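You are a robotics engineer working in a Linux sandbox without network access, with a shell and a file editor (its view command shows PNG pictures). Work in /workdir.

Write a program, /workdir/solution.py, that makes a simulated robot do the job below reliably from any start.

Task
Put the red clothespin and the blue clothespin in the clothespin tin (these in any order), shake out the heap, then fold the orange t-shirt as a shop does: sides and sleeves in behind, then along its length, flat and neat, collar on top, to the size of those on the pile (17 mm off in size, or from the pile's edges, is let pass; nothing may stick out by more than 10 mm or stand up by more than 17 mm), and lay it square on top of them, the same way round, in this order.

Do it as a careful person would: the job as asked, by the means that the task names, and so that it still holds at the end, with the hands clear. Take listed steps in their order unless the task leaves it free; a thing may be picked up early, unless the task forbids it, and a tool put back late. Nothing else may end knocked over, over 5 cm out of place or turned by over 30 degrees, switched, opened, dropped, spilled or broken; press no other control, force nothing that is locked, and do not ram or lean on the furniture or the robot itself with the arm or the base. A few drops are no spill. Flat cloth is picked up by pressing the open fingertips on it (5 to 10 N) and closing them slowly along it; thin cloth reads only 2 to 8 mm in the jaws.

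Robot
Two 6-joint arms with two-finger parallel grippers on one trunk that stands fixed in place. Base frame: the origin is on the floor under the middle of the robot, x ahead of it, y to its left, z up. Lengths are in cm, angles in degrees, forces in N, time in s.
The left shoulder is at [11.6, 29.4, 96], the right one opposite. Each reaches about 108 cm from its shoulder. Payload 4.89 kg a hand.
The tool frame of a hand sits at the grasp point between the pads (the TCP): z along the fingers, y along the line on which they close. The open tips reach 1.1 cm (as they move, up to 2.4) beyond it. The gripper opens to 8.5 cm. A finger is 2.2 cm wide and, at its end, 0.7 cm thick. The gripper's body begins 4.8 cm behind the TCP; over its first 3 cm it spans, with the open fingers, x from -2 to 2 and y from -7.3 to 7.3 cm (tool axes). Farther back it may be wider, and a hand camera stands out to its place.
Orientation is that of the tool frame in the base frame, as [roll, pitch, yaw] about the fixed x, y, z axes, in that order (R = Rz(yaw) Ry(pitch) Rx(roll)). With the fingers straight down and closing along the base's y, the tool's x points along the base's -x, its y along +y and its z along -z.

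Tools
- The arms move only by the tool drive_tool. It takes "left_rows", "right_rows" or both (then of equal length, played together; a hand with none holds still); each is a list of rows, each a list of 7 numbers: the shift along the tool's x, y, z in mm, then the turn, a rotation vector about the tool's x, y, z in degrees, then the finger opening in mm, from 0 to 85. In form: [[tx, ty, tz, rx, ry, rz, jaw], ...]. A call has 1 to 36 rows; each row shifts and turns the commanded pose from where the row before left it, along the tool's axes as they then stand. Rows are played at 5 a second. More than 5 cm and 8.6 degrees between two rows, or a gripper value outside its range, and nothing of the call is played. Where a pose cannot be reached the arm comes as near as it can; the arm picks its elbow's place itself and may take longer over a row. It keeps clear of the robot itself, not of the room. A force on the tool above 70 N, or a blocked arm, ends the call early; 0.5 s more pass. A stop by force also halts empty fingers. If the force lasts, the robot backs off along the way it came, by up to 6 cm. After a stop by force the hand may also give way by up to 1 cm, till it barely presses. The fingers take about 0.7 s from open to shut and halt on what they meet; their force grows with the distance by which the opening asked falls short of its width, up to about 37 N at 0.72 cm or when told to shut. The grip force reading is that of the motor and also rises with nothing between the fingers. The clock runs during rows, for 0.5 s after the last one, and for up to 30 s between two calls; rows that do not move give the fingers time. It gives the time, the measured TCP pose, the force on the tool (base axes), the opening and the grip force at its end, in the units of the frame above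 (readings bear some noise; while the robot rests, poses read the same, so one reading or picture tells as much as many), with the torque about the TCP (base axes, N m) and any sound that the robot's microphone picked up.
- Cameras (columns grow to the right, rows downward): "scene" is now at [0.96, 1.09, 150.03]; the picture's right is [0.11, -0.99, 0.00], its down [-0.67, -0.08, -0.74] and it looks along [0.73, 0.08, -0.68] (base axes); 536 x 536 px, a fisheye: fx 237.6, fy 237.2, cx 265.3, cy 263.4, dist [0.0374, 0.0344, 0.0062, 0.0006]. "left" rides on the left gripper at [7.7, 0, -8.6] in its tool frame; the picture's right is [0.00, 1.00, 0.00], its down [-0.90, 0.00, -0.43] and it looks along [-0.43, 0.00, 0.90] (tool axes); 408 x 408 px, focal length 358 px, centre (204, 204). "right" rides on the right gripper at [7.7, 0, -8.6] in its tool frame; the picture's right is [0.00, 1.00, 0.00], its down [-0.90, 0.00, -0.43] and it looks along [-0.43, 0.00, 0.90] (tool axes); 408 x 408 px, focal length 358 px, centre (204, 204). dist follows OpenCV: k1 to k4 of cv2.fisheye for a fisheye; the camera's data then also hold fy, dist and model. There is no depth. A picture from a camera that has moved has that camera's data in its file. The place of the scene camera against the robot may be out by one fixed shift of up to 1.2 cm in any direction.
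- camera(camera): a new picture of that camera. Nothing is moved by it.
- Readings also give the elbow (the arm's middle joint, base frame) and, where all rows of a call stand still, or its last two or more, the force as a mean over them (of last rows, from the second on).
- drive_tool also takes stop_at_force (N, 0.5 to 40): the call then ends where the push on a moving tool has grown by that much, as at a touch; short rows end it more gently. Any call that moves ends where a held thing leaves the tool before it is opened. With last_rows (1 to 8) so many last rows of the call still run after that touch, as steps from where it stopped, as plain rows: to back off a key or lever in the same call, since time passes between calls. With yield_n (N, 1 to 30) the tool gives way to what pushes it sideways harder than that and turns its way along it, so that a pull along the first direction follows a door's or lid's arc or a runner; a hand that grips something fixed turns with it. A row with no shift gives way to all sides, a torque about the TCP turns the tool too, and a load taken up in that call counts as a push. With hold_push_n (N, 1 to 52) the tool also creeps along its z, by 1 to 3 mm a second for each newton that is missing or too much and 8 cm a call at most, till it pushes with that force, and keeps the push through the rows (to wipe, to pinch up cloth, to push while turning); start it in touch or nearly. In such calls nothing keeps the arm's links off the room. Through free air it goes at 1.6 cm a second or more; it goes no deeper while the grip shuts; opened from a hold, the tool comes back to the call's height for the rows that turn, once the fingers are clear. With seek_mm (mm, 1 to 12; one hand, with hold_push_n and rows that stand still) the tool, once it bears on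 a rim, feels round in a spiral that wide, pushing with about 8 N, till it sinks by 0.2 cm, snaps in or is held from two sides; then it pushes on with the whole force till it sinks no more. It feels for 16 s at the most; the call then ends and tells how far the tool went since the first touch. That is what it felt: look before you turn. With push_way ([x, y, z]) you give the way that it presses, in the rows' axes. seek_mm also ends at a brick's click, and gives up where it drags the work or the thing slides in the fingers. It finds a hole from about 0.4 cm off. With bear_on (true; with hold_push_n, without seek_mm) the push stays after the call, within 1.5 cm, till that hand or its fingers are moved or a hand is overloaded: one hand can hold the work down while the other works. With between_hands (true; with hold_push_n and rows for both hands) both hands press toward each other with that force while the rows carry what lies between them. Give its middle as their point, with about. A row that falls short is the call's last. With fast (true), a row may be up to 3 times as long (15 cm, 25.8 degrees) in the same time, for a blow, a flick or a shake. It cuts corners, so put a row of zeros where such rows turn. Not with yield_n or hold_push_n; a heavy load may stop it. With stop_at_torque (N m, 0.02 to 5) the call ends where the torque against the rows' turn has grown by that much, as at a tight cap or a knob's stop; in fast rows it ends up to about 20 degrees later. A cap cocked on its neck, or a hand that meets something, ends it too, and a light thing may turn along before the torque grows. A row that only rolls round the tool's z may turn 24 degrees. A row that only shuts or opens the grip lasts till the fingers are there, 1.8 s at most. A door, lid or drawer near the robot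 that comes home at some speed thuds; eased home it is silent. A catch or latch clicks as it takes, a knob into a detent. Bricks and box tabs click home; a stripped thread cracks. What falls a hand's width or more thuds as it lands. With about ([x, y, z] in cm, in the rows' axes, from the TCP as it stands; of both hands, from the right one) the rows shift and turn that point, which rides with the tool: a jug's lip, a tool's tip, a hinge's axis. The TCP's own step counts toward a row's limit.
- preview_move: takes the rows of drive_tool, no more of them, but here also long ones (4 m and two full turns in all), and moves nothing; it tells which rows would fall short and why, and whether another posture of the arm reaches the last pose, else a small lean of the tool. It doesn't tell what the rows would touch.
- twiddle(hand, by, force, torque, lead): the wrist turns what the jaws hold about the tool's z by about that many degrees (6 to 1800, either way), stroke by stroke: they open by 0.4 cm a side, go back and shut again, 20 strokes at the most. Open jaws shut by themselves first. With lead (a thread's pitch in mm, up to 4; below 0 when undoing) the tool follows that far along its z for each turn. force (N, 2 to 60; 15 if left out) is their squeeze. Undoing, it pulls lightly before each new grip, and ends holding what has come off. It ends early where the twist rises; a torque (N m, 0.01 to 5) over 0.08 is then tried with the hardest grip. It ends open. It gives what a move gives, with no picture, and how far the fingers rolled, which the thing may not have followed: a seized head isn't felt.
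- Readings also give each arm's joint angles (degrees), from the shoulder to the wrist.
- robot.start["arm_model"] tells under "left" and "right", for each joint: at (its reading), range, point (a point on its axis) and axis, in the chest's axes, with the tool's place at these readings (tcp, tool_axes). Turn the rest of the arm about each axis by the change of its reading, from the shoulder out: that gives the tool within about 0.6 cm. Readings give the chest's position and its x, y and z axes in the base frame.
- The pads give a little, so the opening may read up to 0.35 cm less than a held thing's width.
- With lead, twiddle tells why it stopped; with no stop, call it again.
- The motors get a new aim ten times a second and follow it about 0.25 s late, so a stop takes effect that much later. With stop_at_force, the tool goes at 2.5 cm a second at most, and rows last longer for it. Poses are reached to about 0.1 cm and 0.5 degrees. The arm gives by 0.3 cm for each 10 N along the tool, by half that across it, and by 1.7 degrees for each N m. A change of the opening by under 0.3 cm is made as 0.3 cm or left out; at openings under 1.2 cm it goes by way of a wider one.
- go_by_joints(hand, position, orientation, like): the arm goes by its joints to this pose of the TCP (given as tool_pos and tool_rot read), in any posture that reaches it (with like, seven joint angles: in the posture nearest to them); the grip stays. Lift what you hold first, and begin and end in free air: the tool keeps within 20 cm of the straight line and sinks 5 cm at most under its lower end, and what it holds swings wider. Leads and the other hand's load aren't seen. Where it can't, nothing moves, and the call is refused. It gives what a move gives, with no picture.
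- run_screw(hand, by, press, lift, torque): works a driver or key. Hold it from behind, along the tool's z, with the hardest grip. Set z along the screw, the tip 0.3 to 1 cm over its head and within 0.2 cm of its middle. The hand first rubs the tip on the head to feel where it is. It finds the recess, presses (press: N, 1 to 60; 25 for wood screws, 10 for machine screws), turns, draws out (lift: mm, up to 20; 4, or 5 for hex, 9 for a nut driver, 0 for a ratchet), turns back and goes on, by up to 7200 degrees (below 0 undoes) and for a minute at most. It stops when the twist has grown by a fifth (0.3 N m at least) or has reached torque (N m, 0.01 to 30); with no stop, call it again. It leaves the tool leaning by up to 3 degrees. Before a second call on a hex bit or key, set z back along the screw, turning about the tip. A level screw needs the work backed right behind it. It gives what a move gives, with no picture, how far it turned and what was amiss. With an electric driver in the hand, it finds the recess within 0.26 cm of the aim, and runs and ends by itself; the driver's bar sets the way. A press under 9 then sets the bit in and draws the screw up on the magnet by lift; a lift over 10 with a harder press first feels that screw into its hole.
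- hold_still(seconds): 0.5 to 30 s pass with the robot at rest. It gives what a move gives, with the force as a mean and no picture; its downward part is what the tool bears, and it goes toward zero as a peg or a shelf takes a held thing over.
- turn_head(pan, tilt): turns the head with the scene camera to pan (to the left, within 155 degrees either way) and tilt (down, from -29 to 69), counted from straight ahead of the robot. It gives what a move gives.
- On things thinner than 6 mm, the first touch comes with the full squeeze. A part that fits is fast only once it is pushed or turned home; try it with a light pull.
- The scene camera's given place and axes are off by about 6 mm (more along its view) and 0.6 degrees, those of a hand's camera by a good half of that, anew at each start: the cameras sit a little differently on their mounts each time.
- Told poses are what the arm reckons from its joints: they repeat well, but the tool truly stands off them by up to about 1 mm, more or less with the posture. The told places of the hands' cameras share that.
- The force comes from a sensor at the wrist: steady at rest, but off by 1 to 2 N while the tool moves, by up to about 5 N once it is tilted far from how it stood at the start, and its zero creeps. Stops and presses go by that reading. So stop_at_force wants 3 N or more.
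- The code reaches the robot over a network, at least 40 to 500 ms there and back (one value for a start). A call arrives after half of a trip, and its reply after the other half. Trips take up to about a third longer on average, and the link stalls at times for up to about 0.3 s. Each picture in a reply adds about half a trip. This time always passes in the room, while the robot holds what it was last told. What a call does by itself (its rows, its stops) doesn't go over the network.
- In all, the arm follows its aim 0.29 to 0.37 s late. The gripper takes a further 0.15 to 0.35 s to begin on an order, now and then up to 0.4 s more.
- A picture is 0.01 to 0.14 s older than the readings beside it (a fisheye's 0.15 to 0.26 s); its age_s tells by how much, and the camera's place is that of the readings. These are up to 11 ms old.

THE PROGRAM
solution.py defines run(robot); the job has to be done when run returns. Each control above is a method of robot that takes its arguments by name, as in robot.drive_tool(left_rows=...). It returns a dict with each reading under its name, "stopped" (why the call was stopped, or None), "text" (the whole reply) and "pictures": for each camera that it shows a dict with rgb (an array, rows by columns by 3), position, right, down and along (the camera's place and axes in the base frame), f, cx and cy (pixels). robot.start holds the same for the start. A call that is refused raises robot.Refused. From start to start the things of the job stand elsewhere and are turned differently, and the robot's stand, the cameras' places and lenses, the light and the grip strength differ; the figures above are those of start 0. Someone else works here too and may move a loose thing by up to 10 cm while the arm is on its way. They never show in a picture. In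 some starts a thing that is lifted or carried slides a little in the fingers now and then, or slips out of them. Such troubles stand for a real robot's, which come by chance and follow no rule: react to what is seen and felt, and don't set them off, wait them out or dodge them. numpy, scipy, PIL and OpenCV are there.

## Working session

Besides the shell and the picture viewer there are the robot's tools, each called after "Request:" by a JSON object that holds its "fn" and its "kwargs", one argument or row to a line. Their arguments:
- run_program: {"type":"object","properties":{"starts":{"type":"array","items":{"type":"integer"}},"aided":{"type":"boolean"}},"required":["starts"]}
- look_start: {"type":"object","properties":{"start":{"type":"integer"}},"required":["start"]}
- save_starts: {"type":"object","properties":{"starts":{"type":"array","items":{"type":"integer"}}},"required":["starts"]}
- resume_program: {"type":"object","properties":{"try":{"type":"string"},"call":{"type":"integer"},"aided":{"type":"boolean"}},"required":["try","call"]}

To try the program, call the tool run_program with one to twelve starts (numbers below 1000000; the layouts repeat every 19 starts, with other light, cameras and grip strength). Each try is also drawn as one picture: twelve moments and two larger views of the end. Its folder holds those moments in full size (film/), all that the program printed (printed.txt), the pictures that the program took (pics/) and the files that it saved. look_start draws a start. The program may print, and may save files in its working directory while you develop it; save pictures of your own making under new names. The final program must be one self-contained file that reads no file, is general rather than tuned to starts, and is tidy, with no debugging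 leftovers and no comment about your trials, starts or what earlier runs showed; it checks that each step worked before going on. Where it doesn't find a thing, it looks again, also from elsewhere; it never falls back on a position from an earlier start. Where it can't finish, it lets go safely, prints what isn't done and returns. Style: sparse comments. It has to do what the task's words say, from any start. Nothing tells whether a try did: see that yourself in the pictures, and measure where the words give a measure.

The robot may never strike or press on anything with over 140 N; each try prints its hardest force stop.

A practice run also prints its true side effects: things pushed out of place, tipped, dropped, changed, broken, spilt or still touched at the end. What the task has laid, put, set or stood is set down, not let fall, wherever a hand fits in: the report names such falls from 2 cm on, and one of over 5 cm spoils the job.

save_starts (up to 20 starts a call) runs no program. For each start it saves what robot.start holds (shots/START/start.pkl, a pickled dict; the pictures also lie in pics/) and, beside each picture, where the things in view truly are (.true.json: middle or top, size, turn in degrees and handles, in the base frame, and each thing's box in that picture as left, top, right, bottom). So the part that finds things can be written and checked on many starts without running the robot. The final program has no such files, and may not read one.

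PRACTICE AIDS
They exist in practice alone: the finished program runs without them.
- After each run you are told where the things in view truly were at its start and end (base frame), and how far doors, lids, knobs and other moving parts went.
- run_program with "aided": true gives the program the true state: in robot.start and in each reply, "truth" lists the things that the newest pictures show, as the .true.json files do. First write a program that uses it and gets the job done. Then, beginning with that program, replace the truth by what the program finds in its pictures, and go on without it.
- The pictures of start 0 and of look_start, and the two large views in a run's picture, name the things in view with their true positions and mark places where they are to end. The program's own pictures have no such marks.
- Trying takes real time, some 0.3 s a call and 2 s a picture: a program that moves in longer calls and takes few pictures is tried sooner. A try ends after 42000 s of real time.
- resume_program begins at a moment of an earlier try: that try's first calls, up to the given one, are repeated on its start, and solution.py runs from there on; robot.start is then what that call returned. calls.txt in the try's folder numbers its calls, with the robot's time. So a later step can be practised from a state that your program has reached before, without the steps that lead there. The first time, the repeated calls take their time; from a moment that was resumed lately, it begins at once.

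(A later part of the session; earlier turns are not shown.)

View /tmp/all_scene.png

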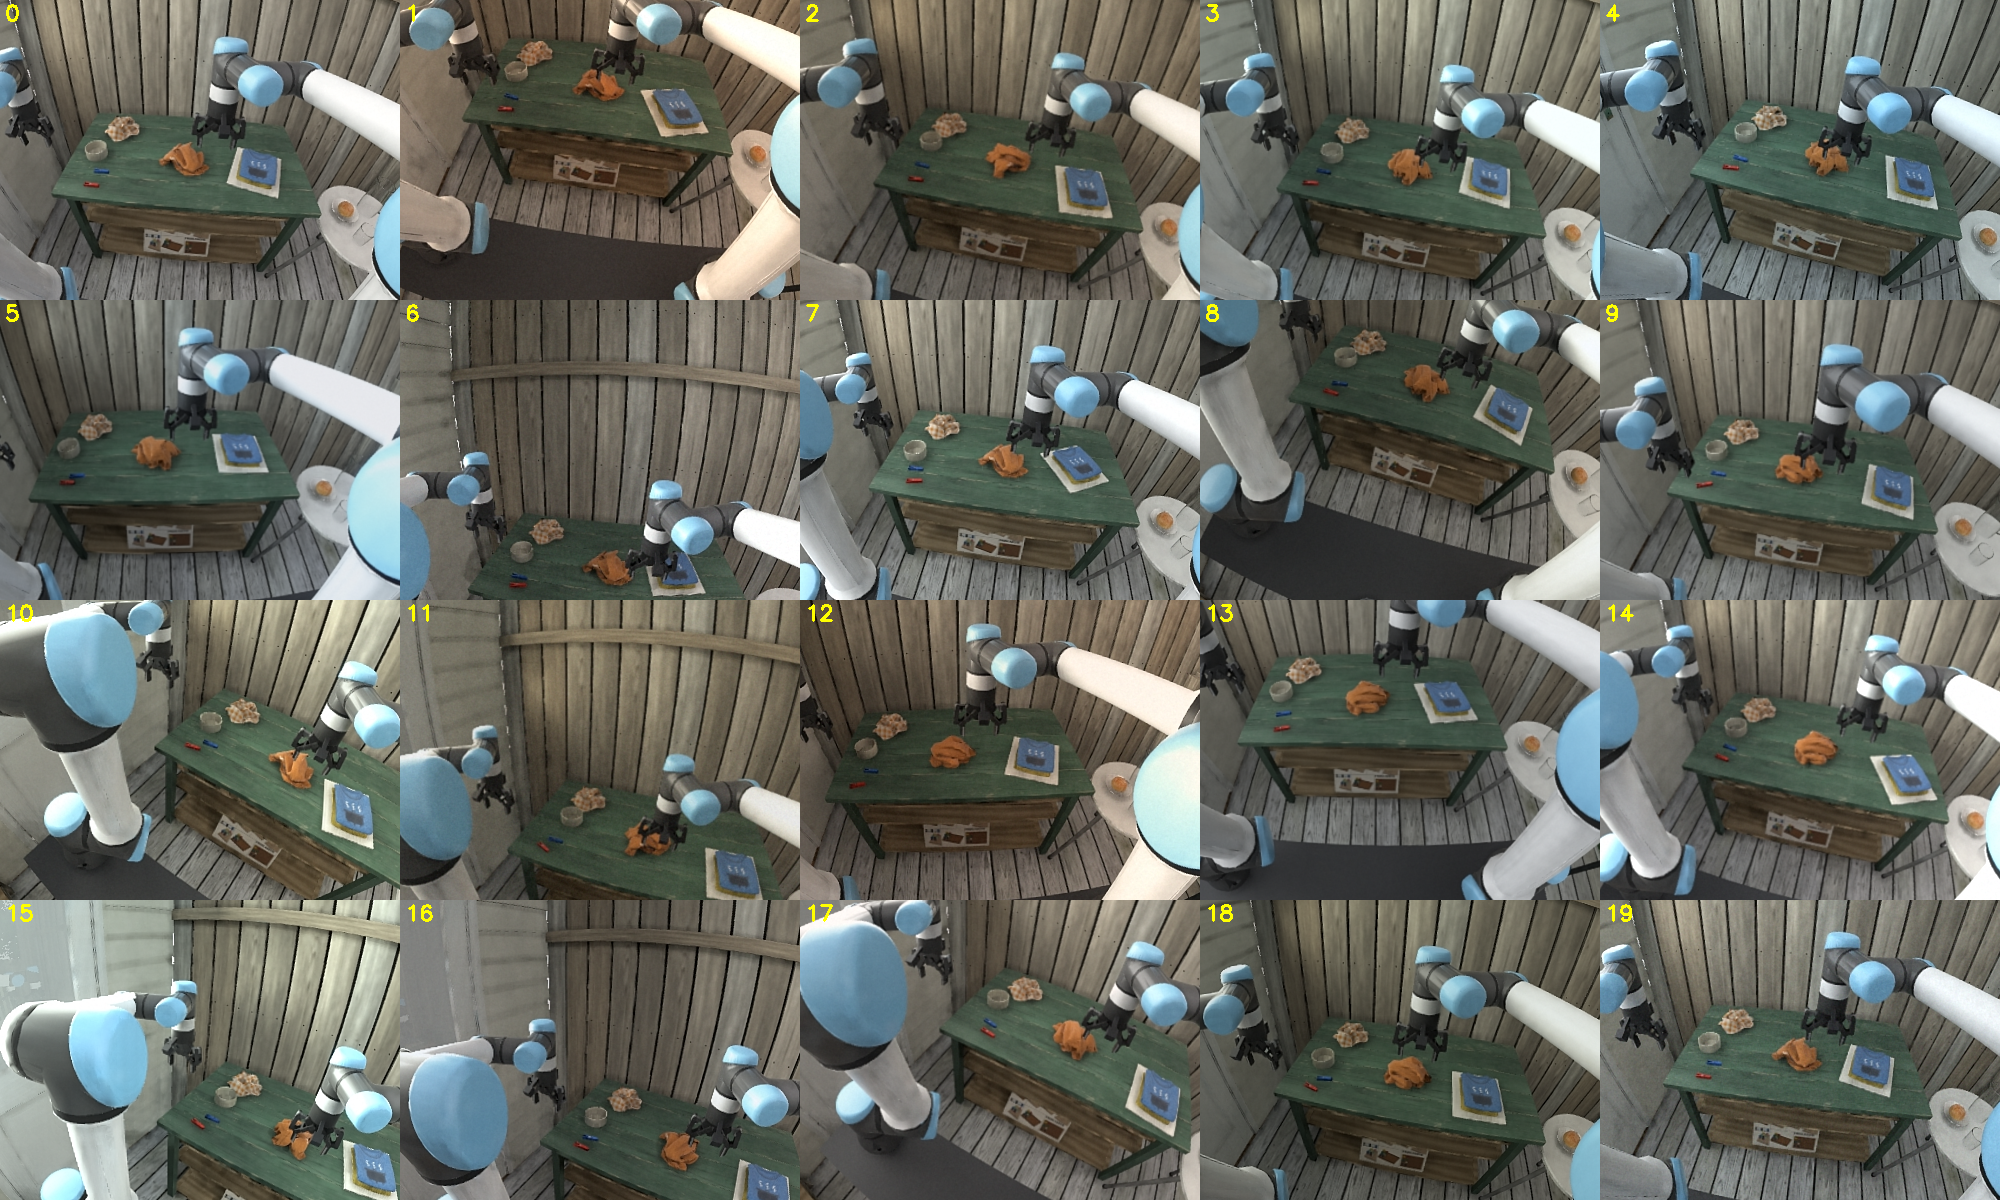

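View /tmp/all_right.png

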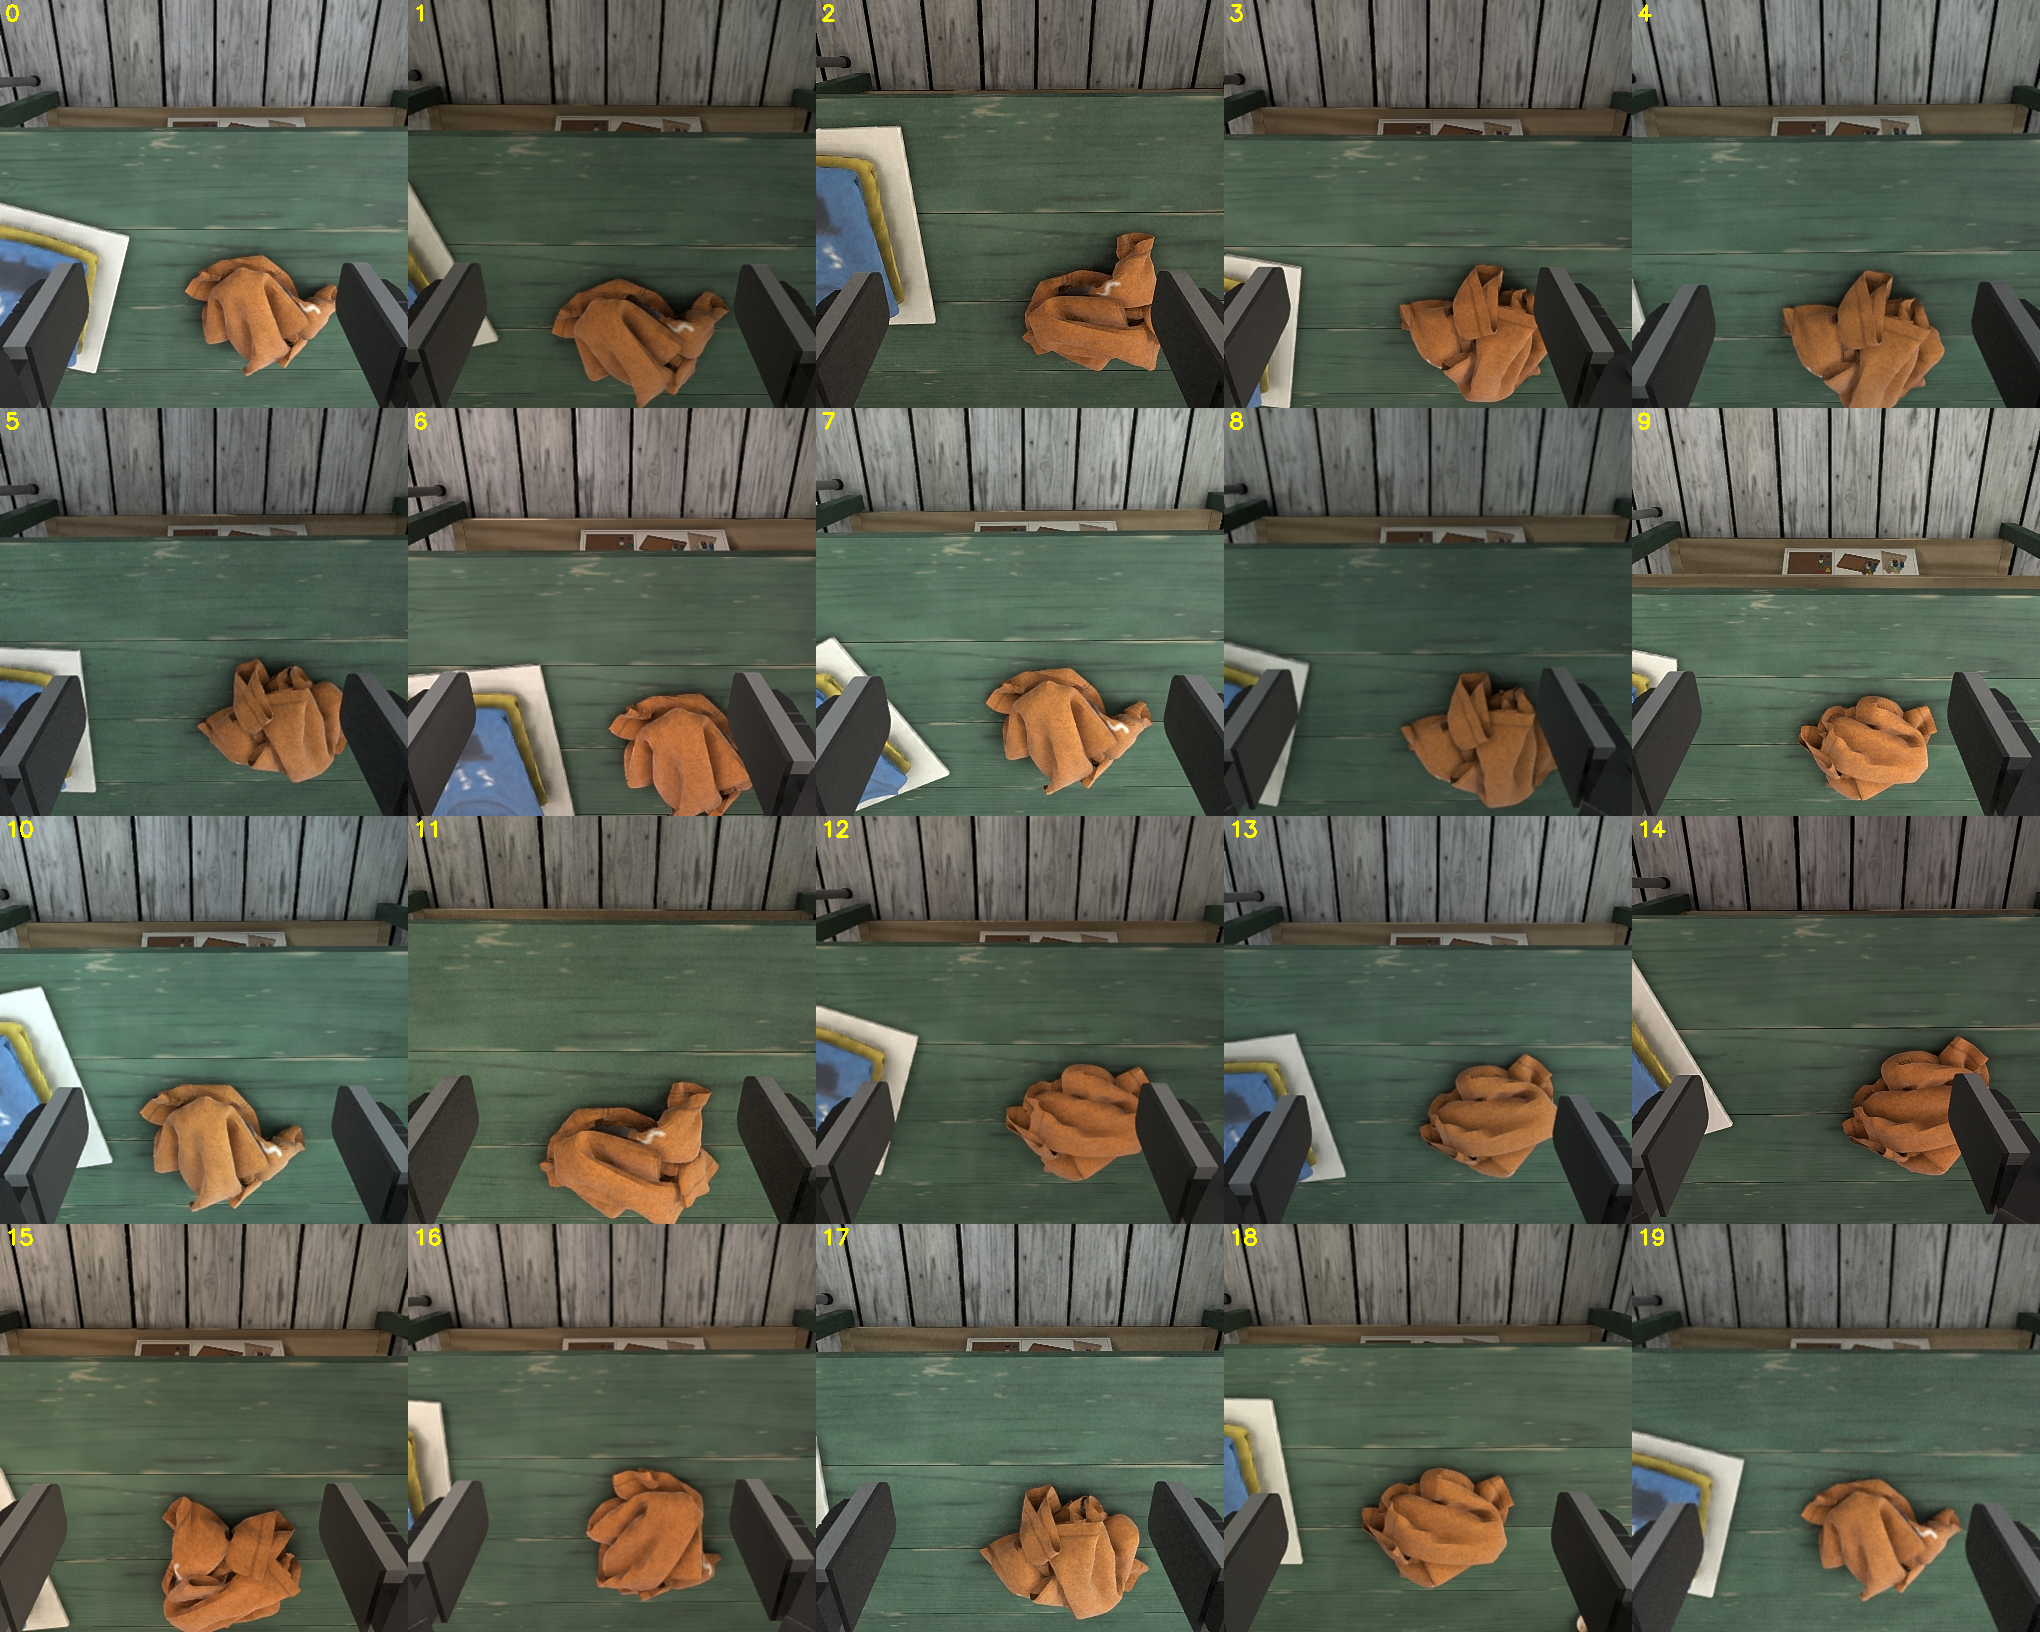

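View /tmp/all_left.png

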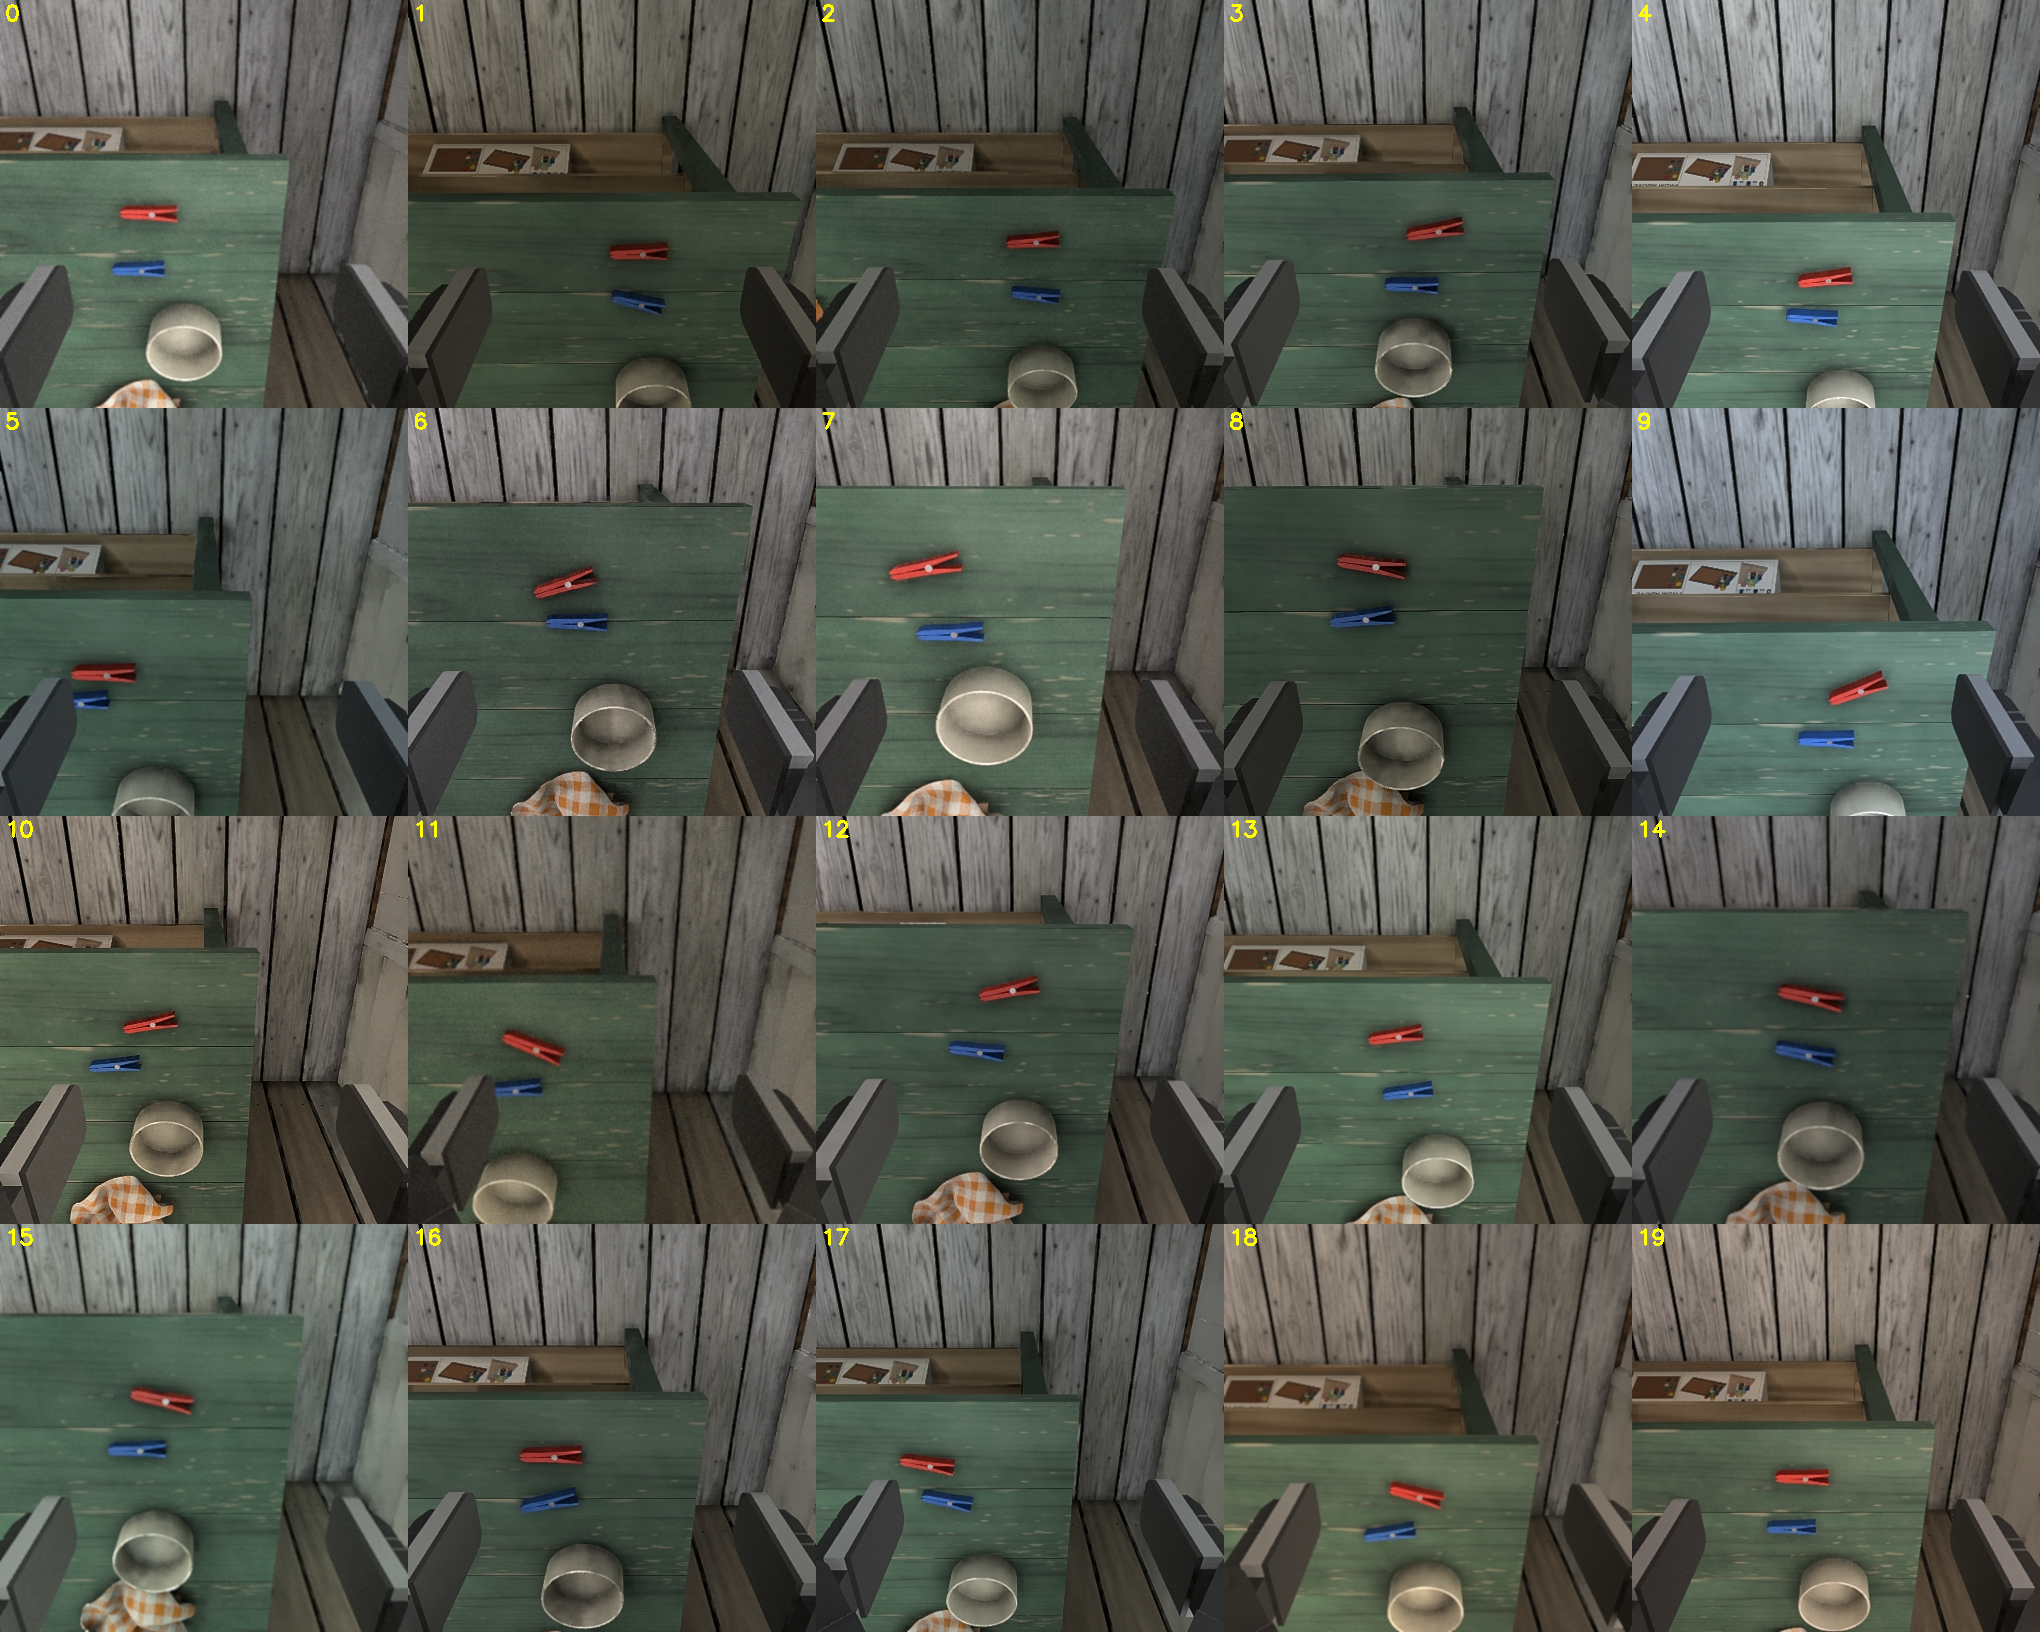

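Request:
{"fn": "look_start", "kwargs": {
  "start": 2
}}

```text
t: 0.0
left_tool_pos: [46.96, 37.92, 108.81]
left_tool_rot: [-180.0, 0.0, 179.9]
left_contact_force: [0.0, 0.0, 0.0]
left_moment: [0.0, 0.0, 0.0]
left_grip_width: 8.53
left_finger_force: 0.0
left_joint angles: [-13.3, -13.7, 0.0, 109.9, 96.3, 90.0, -13.4]
left_elbow: [-3.58, 39.0, 137.32]
right_tool_pos: [59.78, -9.89, 104.94]
right_tool_rot: [-180.0, 0.0, 180.0]
right_contact_force: [0.0, 0.0, 0.0]
right_moment: [0.0, 0.0, 0.0]
right_grip_width: 8.53
right_finger_force: 0.0
right_joint angles: [18.5, 17.4, 0.0, 83.5, 100.9, 90.0, 18.5]
right_elbow: [17.81, -37.3, 136.61]
chest position: [0.0, 0.0, 96.01]
chest axes: [[1.0, -0.0004, 0.0], [0.0004, 1.0, 0.0], [0.0, 0.0, 1.0]]
head pan, tilt: [13.0, 42.7]
pictures: runs/002_start2/pics/000_scene.png, runs/002_start2/pics/000_right.png, runs/002_start2/pics/000_left.png
```

```bash
cd /workdir && for c in scene left right; do python3 -c "
import json
for t in json.load(open('shots/2/pics/000_$c.true.json'))['things']: print(t)
"; echo; done; python3 -c "
import json
for t in json.load(open('shots/6/pics/000_left.true.json'))['things']: print(t)
for t in json.load(open('shots/6/pics/000_right.true.json'))['things']: print(t)
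"
```

```text
{'name': 'red clothespin', 'centre': [64.9, 39.4, 74.7], 'size': [7.4, 1.8, 1.5], 'yaw': -85.0, 'tilt': 0, 'foot_top_z': [74.0, 75.5], 'box': [207, 276, 224, 282]}
{'name': 'blue clothespin', 'centre': [74.3, 40.0, 74.7], 'size': [7.4, 1.8, 1.5], 'yaw': -98.0, 'tilt': 0, 'foot_top_z': [74.0, 75.5], 'box': [215, 261, 230, 269]}
{'name': 'orange t-shirt', 'centre': [86.5, 1.0, 76.8], 'corners': [[85.2, -8.9, 77.8], [94.9, -7.5, 75.2], [88.9, 11.9, 75.1], [75.2, 6.7, 74.7]], 'top_z': 81.3, 'own_corners': [[92.6, -1.3, 74.2], [90.4, 7.6, 74.2], [87.6, 10.5, 74.1], [90.2, -7.6, 74.1]], 'lies_open': 0.2, 'neck': [76.7, 3.9, 74.2], 'box': [285, 243, 332, 279]}
{'name': 'folded blue t-shirt', 'centre': [76.0, -34.6, 77.9], 'size': [18.9, 22.9, 2.1], 'yaw': -87.0, 'tilt': 0, 'foot_top_z': [76.9, 79.0], 'box': [364, 267, 409, 308]}
{'name': 'folded yellow t-shirt', 'centre': [76.0, -34.2, 75.8], 'size': [18.9, 22.9, 2.1], 'yaw': -90.0, 'tilt': 0, 'foot_top_z': [74.6, 77.0], 'box': [362, 271, 406, 313]}
{'name': 'laundry board', 'centre': [75.7, -34.4, 74.4], 'size': [24.0, 28.0, 0.8], 'yaw': -88.0, 'tilt': 0, 'foot_top_z': [74.0, 74.8], 'box': [354, 266, 414, 323]}

{'name': 'red clothespin', 'centre': [64.9, 39.4, 74.7], 'size': [7.4, 1.8, 1.5], 'yaw': -85.0, 'tilt': 0, 'foot_top_z': [74.0, 75.5], 'box': [190, 230, 244, 248]}
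{'name': 'blue clothespin', 'centre': [74.3, 40.0, 74.7], 'size': [7.4, 1.8, 1.5], 'yaw': -98.0, 'tilt': 0, 'foot_top_z': [74.0, 75.5], 'box': [195, 285, 245, 305]}
{'name': 'orange t-shirt', 'centre': [86.5, 1.0, 76.8], 'corners': [[85.2, -8.9, 77.8], [94.9, -7.5, 75.2], [88.9, 11.9, 75.1], [75.2, 6.7, 74.7]], 'top_z': 81.3, 'own_corners': [[92.6, -1.3, 74.2], [90.4, 7.6, 74.2], [87.6, 10.5, 74.1], [90.2, -7.6, 74.1]], 'lies_open': 0.2, 'neck': [76.7, 3.9, 74.2], 'box': [0, 300, 7, 322]}
{'name': 'folded blue t-shirt', 'centre': [76.0, -34.6, 77.9], 'size': [18.9, 22.9, 2.1], 'yaw': -87.0, 'tilt': 0, 'foot_top_z': [76.9, 79.0]}
{'name': 'folded yellow t-shirt', 'centre': [76.0, -34.2, 75.8], 'size': [18.9, 22.9, 2.1], 'yaw': -90.0, 'tilt': 0, 'foot_top_z': [74.6, 77.0]}
{'name': 'laundry board', 'centre': [75.7, -34.4, 74.4], 'size': [24.0, 28.0, 0.8], 'yaw': -88.0, 'tilt': 0, 'foot_top_z': [74.0, 74.8]}

{'name': 'red clothespin', 'centre': [64.9, 39.4, 74.7], 'size': [7.4, 1.8, 1.5], 'yaw': -85.0, 'tilt': 0, 'foot_top_z': [74.0, 75.5]}
{'name': 'blue clothespin', 'centre': [74.3, 40.0, 74.7], 'size': [7.4, 1.8, 1.5], 'yaw': -98.0, 'tilt': 0, 'foot_top_z': [74.0, 75.5]}
{'name': 'orange t-shirt', 'centre': [86.5, 1.0, 76.8], 'corners': [[85.2, -8.9, 77.8], [94.9, -7.5, 75.2], [88.9, 11.9, 75.1], [75.2, 6.7, 74.7]], 'top_z': 81.3, 'own_corners': [[92.6, -1.3, 74.2], [90.4, 7.6, 74.2], [87.6, 10.5, 74.1], [90.2, -7.6, 74.1]], 'lies_open': 0.2, 'neck': [76.7, 3.9, 74.2], 'box': [206, 233, 344, 371]}
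{'name': 'folded blue t-shirt', 'centre': [76.0, -34.6, 77.9], 'size': [18.9, 22.9, 2.1], 'yaw': -87.0, 'tilt': 0, 'foot_top_z': [76.9, 79.0], 'box': [0, 166, 84, 318]}
{'name': 'folded yellow t-shirt', 'centre': [76.0, -34.2, 75.8], 'size': [18.9, 22.9, 2.1], 'yaw': -90.0, 'tilt': 0, 'foot_top_z': [74.6, 77.0], 'box': [0, 155, 90, 305]}
{'name': 'laundry board', 'centre': [75.7, -34.4, 74.4], 'size': [24.0, 28.0, 0.8], 'yaw': -88.0, 'tilt': 0, 'foot_top_z': [74.0, 74.8], 'box': [0, 126, 120, 325]}

{'name': 'red clothespin', 'centre': [67.1, 37.8, 74.7], 'size': [7.4, 1.8, 1.5], 'yaw': -72.0, 'tilt': 0, 'foot_top_z': [74.0, 75.5], 'box': [125, 158, 189, 190]}
{'name': 'clothespin tin inside', 'top': [87.0, 43.4, 74.4], 'size': [7.2, 7.2], 'yaw': -87.0}
{'name': 'blue clothespin', 'centre': [72.0, 39.0, 74.7], 'size': [7.4, 1.8, 1.5], 'yaw': -91.0, 'tilt': 0, 'foot_top_z': [74.0, 75.5], 'box': [138, 205, 200, 223]}
{'name': 'orange t-shirt', 'centre': [85.4, 0.4, 76.8], 'corners': [[81.2, -10.8, 75.3], [96.4, 2.6, 75.1], [86.0, 13.0, 74.7], [75.9, -2.6, 77.8]], 'top_z': 81.3, 'own_corners': [[85.9, -6.2, 74.2], [93.1, -0.5, 74.2], [94.6, 3.3, 74.1], [79.2, -6.5, 74.1]], 'lies_open': 0.2, 'neck': [84.1, 10.5, 74.2]}
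{'name': 'clothespin tin', 'centre': [87.0, 43.4, 76.5], 'size': [11.0, 11.0, 5.0], 'yaw': -87.0, 'tilt': 0, 'foot_top_z': [74.0, 79.0], 'box': [163, 276, 249, 363]}
{'name': 'folded blue t-shirt', 'centre': [87.2, -29.9, 77.9], 'size': [18.9, 22.9, 2.1], 'yaw': -83.0, 'tilt': 0, 'foot_top_z': [76.9, 79.0]}
{'name': 'red clothespin', 'centre': [67.1, 37.8, 74.7], 'size': [7.4, 1.8, 1.5], 'yaw': -72.0, 'tilt': 0, 'foot_top_z': [74.0, 75.5]}
{'name': 'clothespin tin inside', 'top': [87.0, 43.4, 74.4], 'size': [7.2, 7.2], 'yaw': -87.0}
{'name': 'blue clothespin', 'centre': [72.0, 39.0, 74.7], 'size': [7.4, 1.8, 1.5], 'yaw': -91.0, 'tilt': 0, 'foot_top_z': [74.0, 75.5]}
{'name': 'orange t-shirt', 'centre': [85.4, 0.4, 76.8], 'corners': [[81.2, -10.8, 75.3], [96.4, 2.6, 75.1], [86.0, 13.0, 74.7], [75.9, -2.6, 77.8]], 'top_z': 81.3, 'own_corners': [[85.9, -6.2, 74.2], [93.1, -0.5, 74.2], [94.6, 3.3, 74.1], [79.2, -6.5, 74.1]], 'lies_open': 0.2, 'neck': [84.1, 10.5, 74.2], 'box': [201, 285, 344, 408]}
{'name': 'clothespin tin', 'centre': [87.0, 43.4, 76.5], 'size': [11.0, 11.0, 5.0], 'yaw': -87.0, 'tilt': 0, 'foot_top_z': [74.0, 79.0]}
{'name': 'folded blue t-shirt', 'centre': [87.2, -29.9, 77.9], 'size': [18.9, 22.9, 2.1], 'yaw': -83.0, 'tilt': 0, 'foot_top_z': [76.9, 79.0], 'box': [24, 300, 137, 408]}
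```

View /workdir/runs/002_start2/pics/000_scene.png

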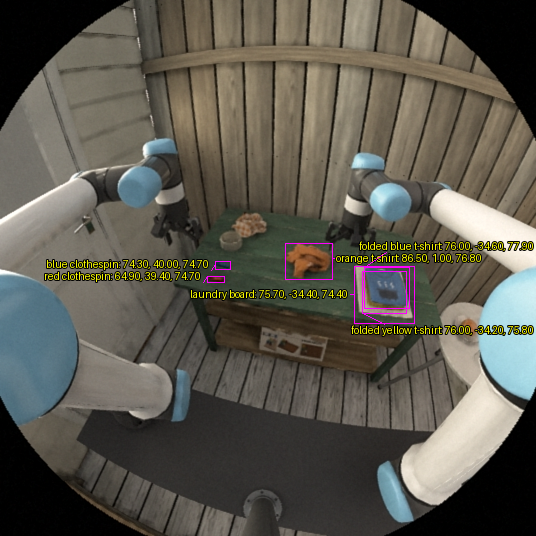

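```bash
mkdir -p /workdir/dev && cd /workdir && cat > dev/geo.py <<'EOF'
import numpy as np, cv2
def project(pic, P):
    P=np.asarray(P,float)
    d=P-np.asarray(pic['position'])
    x,y,z=d@np.asarray(pic['right']),d@np.asarray(pic['down']),d@np.asarray(pic['along'])
    if pic.get('model')=='fisheye':
        r=np.hypot(x,y)+1e-9
        th=np.arctan2(r,z); k=pic['dist']
        td=th*(1+k[0]*th**2+k[1]*th**4+k[2]*th**6+k[3]*th**8)
        return np.stack([pic['cx']+pic['f']*td*x/r,pic['cy']+pic['fy']*td*y/r],-1)
    z=np.where(z>1e-3,z,1e-3)
    return np.stack([pic['cx']+pic['f']*x/z,pic['cy']+pic.get('fy',pic['f'])*y/z],-1)
def ortho(pic,x0,x1,y0,y1,z,res):
    xs=np.arange(x1,x0,-res); ys=np.arange(y1,y0,-res)
    X,Y=np.meshgrid(xs,ys,indexing='ij')
    uv=project(pic,np.stack([X,Y,np.full_like(X,z)],-1)).astype(np.float32)
    return cv2.remap(pic['rgb'],uv[...,0],uv[...,1],cv2.INTER_CUBIC)
def grid(im,x0,x1,y0,y1,res,step=10):
    im=im.copy()
    for x in range(int(np.ceil(x0/step))*step,int(x1)+1,step):
        r=int((x1-x)/res); cv2.line(im,(0,r),(im.shape[1],r),(255,255,255),1); cv2.putText(im,str(x),(2,r-2),0,0.4,(255,255,0),1)
    for y in range(int(np.ceil(y0/step))*step,int(y1)+1,step):
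        c=int((y1-y)/res); cv2.line(im,(c,0),(c,im.shape[0]),(255,255,255),1); cv2.putText(im,str(y),(c+2,12),0,0.4,(255,255,0),1)
    return im
EOF
python3 -c "
import sys;sys.path.insert(0,'dev')
from geo import *
import pickle
ims=[]
for s in [2,13]:
    d=pickle.load(open(f'shots/{s}/start.pkl','rb'))
    a=(45,130,-75,75)
    im=grid(ortho(d['pictures']['scene'],*a,74,0.15),*a,0.15)
    for sy in (42,-42):
        cv2.circle(im,(int((75-sy)/.15),int((130-6)/.15)),int(92/.15),(255,0,0),1)
    ims.append(im)
cv2.imwrite('/tmp/o.png',np.vstack(ims)[...,::-1])
"
```

```text
(no output)
```

View /tmp/o.png

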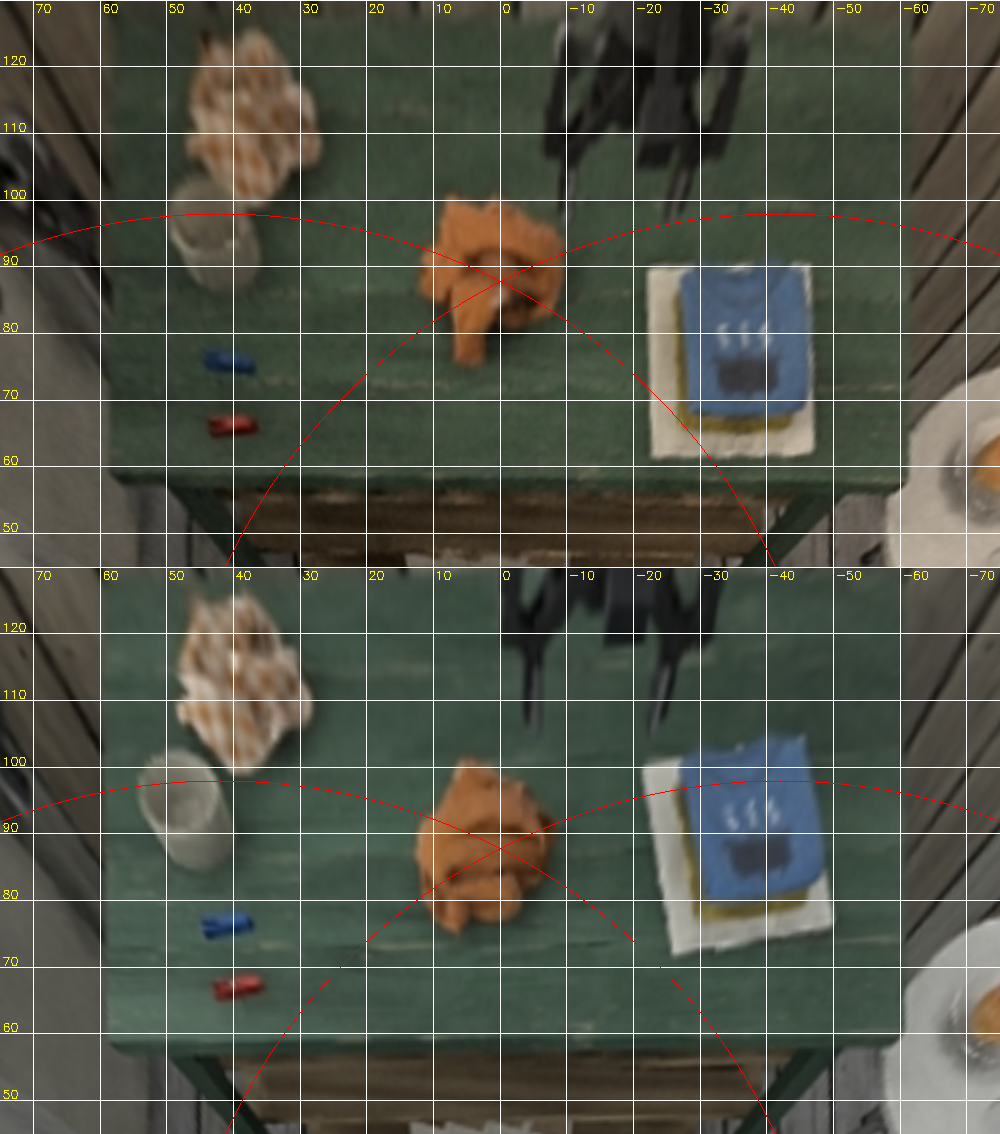

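```bash
cd /workdir && cat > dev/lib0.py <<'EOF'
import time, pickle
import numpy as np, cv2
from scipy.spatial.transform import Rotation as Rot, Slerp

HANDS=('left','right')
def down(yaw=0.,lean=0.,toward=0.):
    """fingers down; yaw 0 closes along base y; lean tips the fingers toward the given azimuth."""
    R=Rot.from_euler('z',yaw,degrees=True).as_matrix()@np.diag([-1.,1,-1])
    a=np.radians(toward)
    return Rot.from_rotvec(np.radians(lean)*np.array([np.sin(a),-np.cos(a),0])).as_matrix()@R

class Rig:
    def __init__(s,robot):
        s.robot=robot; s.last=robot.start; s.n=0
        s.jaw={h:min(85.,10*s.last[h+'_grip_width']) for h in HANDS}
        for h in HANDS:
            if s.last[h+'_finger_force']>5: s.jaw[h]=0.
        s.truth=None
    def pose(s,h):
        return np.array(s.last[h+'_tool_pos'],float),Rot.from_euler('xyz',s.last[h+'_tool_rot'],degrees=True).as_matrix()
    def note(s,r):
        if 'left_tool_pos' in r: s.last=r
        if r.get('truth'): s.truth=r['truth']
        return r
    def rows(s,h,poses):
        p,R=s.pose(h); out=[]
        for q,Q,j in poses:
            out.append([*(10*R.T@(q-p)),*Rot.from_matrix(R.T@Q).as_rotvec(degrees=True),float(j)])
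            p,R=q,Q
        return [[float(v) for v in r] for r in out]
    def play(s,tracks,**kw):
        n=len(next(iter(tracks.values())))
        for i in range(0,n,36):
            a={h+'_rows':s.rows(h,t[i:i+36]) for h,t in tracks.items()}
            r=s.note(s.robot.drive_tool(**a,**kw))
            for h,t in tracks.items(): s.jaw[h]=t[i:i+36][-1][2]
            if r['stopped']: print('stopped:',r['stopped']); break
        return r
    def path(s,ways,step=4.,turn=7.,**kw):
        """ways: hand -> list of (pos,R,jaw), all of equal length"""
        cur={h:(*s.pose(h),s.jaw[h]) for h in ways}; tr={h:[] for h in ways}
        for k in range(len(next(iter(ways.values())))):
            nxt={}; n=1
            for h in ways:
                w=list(ways[h][k])+[None]*3
                nxt[h]=tuple(c if v is None else (np.array(v,float) if i<2 else v) for i,(c,v) in enumerate(zip(cur[h],w)))
                n=max(n,int(np.ceil(np.linalg.norm(nxt[h][0]-cur[h][0])/step)),int(np.ceil(np.degrees(Rot.from_matrix(cur[h][1].T@nxt[h][1]).magnitude())/turn)))
            for h in ways:
                rv=Rot.from_matrix(cur[h][1].T@nxt[h][1]).as_rotvec()
                for i in range(1,n+1):
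                    u=i/n
                    tr[h].append((cur[h][0]*(1-u)+nxt[h][0]*u,cur[h][1]@Rot.from_rotvec(rv*u).as_matrix(),cur[h][2]*(1-u)+nxt[h][2]*u))
            cur=nxt
        return s.play(tr,**kw)
    def go(s,h,p=None,R=None,jaw=None,**kw):
        return s.path({h:[(p,R,jaw)]},**kw)
    def grip(s,h,jaws,**kw):
        r=s.note(s.robot.drive_tool(**{h+'_rows':[[0,0,0,0,0,0,float(j)] for j in jaws]},**kw)); s.jaw[h]=float(jaws[-1]); return r
    def shot(s,cam,tag=''):
        r=s.note(s.robot.camera(camera=cam)); p=r['pictures'][cam]
        pickle.dump({'pic':p,'truth':r.get('truth'),'read':{k:v for k,v in s.last.items() if k not in('pictures','arm_model')}},open(f'shot_{s.n:03d}_{cam}_{tag}.pkl','wb')); s.n+=1
        return p
    def say(s,tag,h):
        r=s.last
        print(f"[{r['t']:.1f}] {tag}",h,r[h+'_tool_pos'],r[h+'_tool_rot'],'F',r[h+'_contact_force'],'w',r[h+'_grip_width'],r[h+'_finger_force'],'wall',round(time.time()-T0,1),flush=True)
    def shirt(s):
        t=s.truth
        if isinstance(t,dict): t=t.get('things')
        for o in t or []:
            if o['name']=='orange t-shirt': return o
T0=time.time()
EOF
cat > dev/e1.py <<'EOF'
def run(robot):
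    g=Rig(robot)
    print(robot.start.keys())
    r=g.path({'right':[((78,-32,105),down(0,-25,0))],'left':[((75,12,100),down(-30,0,0))]})
    print(r['text']); print(r.keys(), list(r.get('pictures',{})))
    g.say('look','right')
    g.shot('right','pile'); g.say('shot','right')
    g.shot('left','heap')
    r=robot.turn_head(pan=0,tilt=40); print(r['text'],list(r.get('pictures',{})))
    print(robot.preview_move(left_rows=[[-300,0,0,0,0,0,85]])['text'])
    g.go('right',(60,-40,110),down(0))
    R=down(-30,15,-30)
    g.go('left',(85,1,86),R,60); g.say('above','left')
    g.go('left',(85,1,76.5),R,60,step=1,stop_at_force=5); g.say('down','left')
    g.grip('left',[40,20,0,0,0]); g.say('grip','left')
    g.go('left',(80,5,135),down(-30)); g.say('lift','left')
    g.shot('scene'); print(g.shirt())
    robot.hold_still(seconds=2); g.say('still','left')
    g.shot('scene'); print(g.shirt())
EOF
cat dev/lib0.py dev/e1.py > solution.py
```

```text
(no output)
```

Request:
{"fn": "run_program", "kwargs": {
  "starts": [0],
  "aided": true
}}

```text
start 0: the program ran to its end; ended at 25 s after 13 calls; force stops 0; side effects: kid tee is still touched; picture: runs/003_start0/film.png
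truly, at the start (base frame, cm): red clothespin middle [65.4, 40.5, 74.7], turned -92.0 degrees; clothespin tin inside top [86.6, 44.8, 74.4], turned -106.0 degrees; blue clothespin middle [74.4, 38.4, 74.7], turned -90.0 degrees; orange t-shirt middle [85.5, 0.4, 76.8], its own corners (two of the hem, then the upper outer ends) [[86.4, -6.1, 74.2], [93.2, 0.1, 74.2], [94.5, 3.9, 74.1], [79.8, -7.0, 74.1]], the middle of its top edge [83.4, 10.4, 74.2], 20% lying open
truly, at the end (base frame, cm): orange t-shirt middle [82.2, 3.2, 106.8], its own corners (two of the hem, then the upper outer ends) [[85.1, -0.5, 101.2], [89.9, 3.0, 107.0], [87.6, 8.0, 100.5], [79.5, 2.3, 94.8]], the middle of its top edge [79.5, 6.9, 97.8], 14% lying open; folded blue t-shirt middle [83.2, -34.7, 77.9], turned -106.0 degrees; folded yellow t-shirt middle [83.1, -34.3, 75.8], turned -108.0 degrees; laundry board middle [83.1, -34.3, 74.4], turned -107.0 degrees
 about the tool's z of", 'chest position', 'chest axes', 'head pan, tilt', 'truth', 'pictures']) []
[3.2] look right [78.04, -32.05, 105.03] [-180.0, -24.8, 179.9] F [-0.8, 0.4, -0.4] w 8.53 0.0 wall 4.6
[3.2] shot right [78.04, -32.05, 105.03] [-180.0, -24.8, 179.9] F [-0.8, 0.4, -0.4] w 8.53 0.0 wall 5.5
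t: 5.1
left_tool_pos: [75.01, 12.03, 99.99]
left_tool_rot: [-179.9, -0.1, 150.1]
left_contact_force: [0.4, -0.2, -0.3]
left_moment: [0.02, 0.05, 0.02]
left_grip_width: 8.53
left_finger_force: 0.1
left_joint angles: [13.2, 36.6, 0.0, 62.2, 98.6, 89.9, -16.7]
left_elbow: [30.5, 35.49, 130.11]
right_tool_pos: [78.04, -31.98, 105.0]
right_tool_rot: [-179.9, -24.8, 179.9]
right_contact_force: [-0.4, 0.1, 0.0]
right_moment: [-0.05, -0.07, -0.02]
right_grip_width: 8.53
right_finger_force: 0.1
right_joint angles: [-2.3, 55.5, 0.0, 18.0, 48.8, 91.0, -2.0]
right_elbow: [40.99, -42.7, 120.09]
chest position: [-0.01, 0.01, 96.0]
chest axes: [[1.0, 0.0, 0.0], [0.0, 1.0, 0.0], [0.0, 0.0, 1.0]]
head pan, tilt: [-0.1, 40.0] []
left hand would fall short: row 1 (row 1: joint 3 at its end (1 is at the shoulder); short by 17.4 cm and 0.0 degrees; no clear posture reaches the last pose from here)
[9.3] above left [84.96, 1.08, 86.06] [179.9, 15.1, 149.8] F [-0.4, -0.3, -0.5] w 5.96 0.1 wall 15.8
stopped: stopped in row 10 (left hand): the force on the tool changed by as much as was asked; the commanded pose now lies on the row's line, as far along as the tool got
[14.1] down left [85.1, 0.95, 77.35] [179.8, 15.3, 149.8] F [-0.7, -0.2, 2.5] w 6.0 0.8 wall 67.5
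[18.3] grip left [85.08, 0.98, 77.72] [179.9, 15.2, 149.8] F [-0.5, -0.3, 8.8] w 1.4 35.6 wall 178.1
[21.5] lift left [81.86, 3.47, 112.54] [-179.9, 6.1, 150.4] F [-1.0, -0.6, -0.9] w 1.32 33.5 wall 296.1
{'name': 'orange t-shirt', 'centre': [82.2, 3.2, 106.8], 'corners': [[87.8, -3.8, 105.0], [88.8, 8.7, 102.2], [73.2, 7.0, 105.2], [74.8, -0.1, 109.5]], 'top_z': 114.5, 'own_corners': [[85.1, -0.5, 101.2], [89.9, 3.0, 107.0], [87.6, 8.0, 100.5], [79.4, 2.2, 94.8]], 'lies_open': 0.14, 'neck': [79.5, 6.9, 97.8]}
[21.5] still left [81.86, 3.47, 112.54] [-179.9, 6.1, 150.4] F [-1.0, -0.6, -0.9] w 1.32 33.5 wall 452.9
{'name': 'orange t-shirt', 'centre': [82.2, 3.2, 106.8], 'corners': [[87.8, -3.8, 105.0], [88.8, 8.8, 102.2], [73.2, 7.0, 105.2], [74.8, -0.1, 109.5]], 'top_z': 114.5, 'own_corners': [[85.1, -0.5, 101.2], [89.9, 3.0, 107.0], [87.6, 8.0, 100.5], [79.5, 2.3, 94.8]], 'lies_open': 0.14, 'neck': [79.5, 6.9, 97.8]}
```

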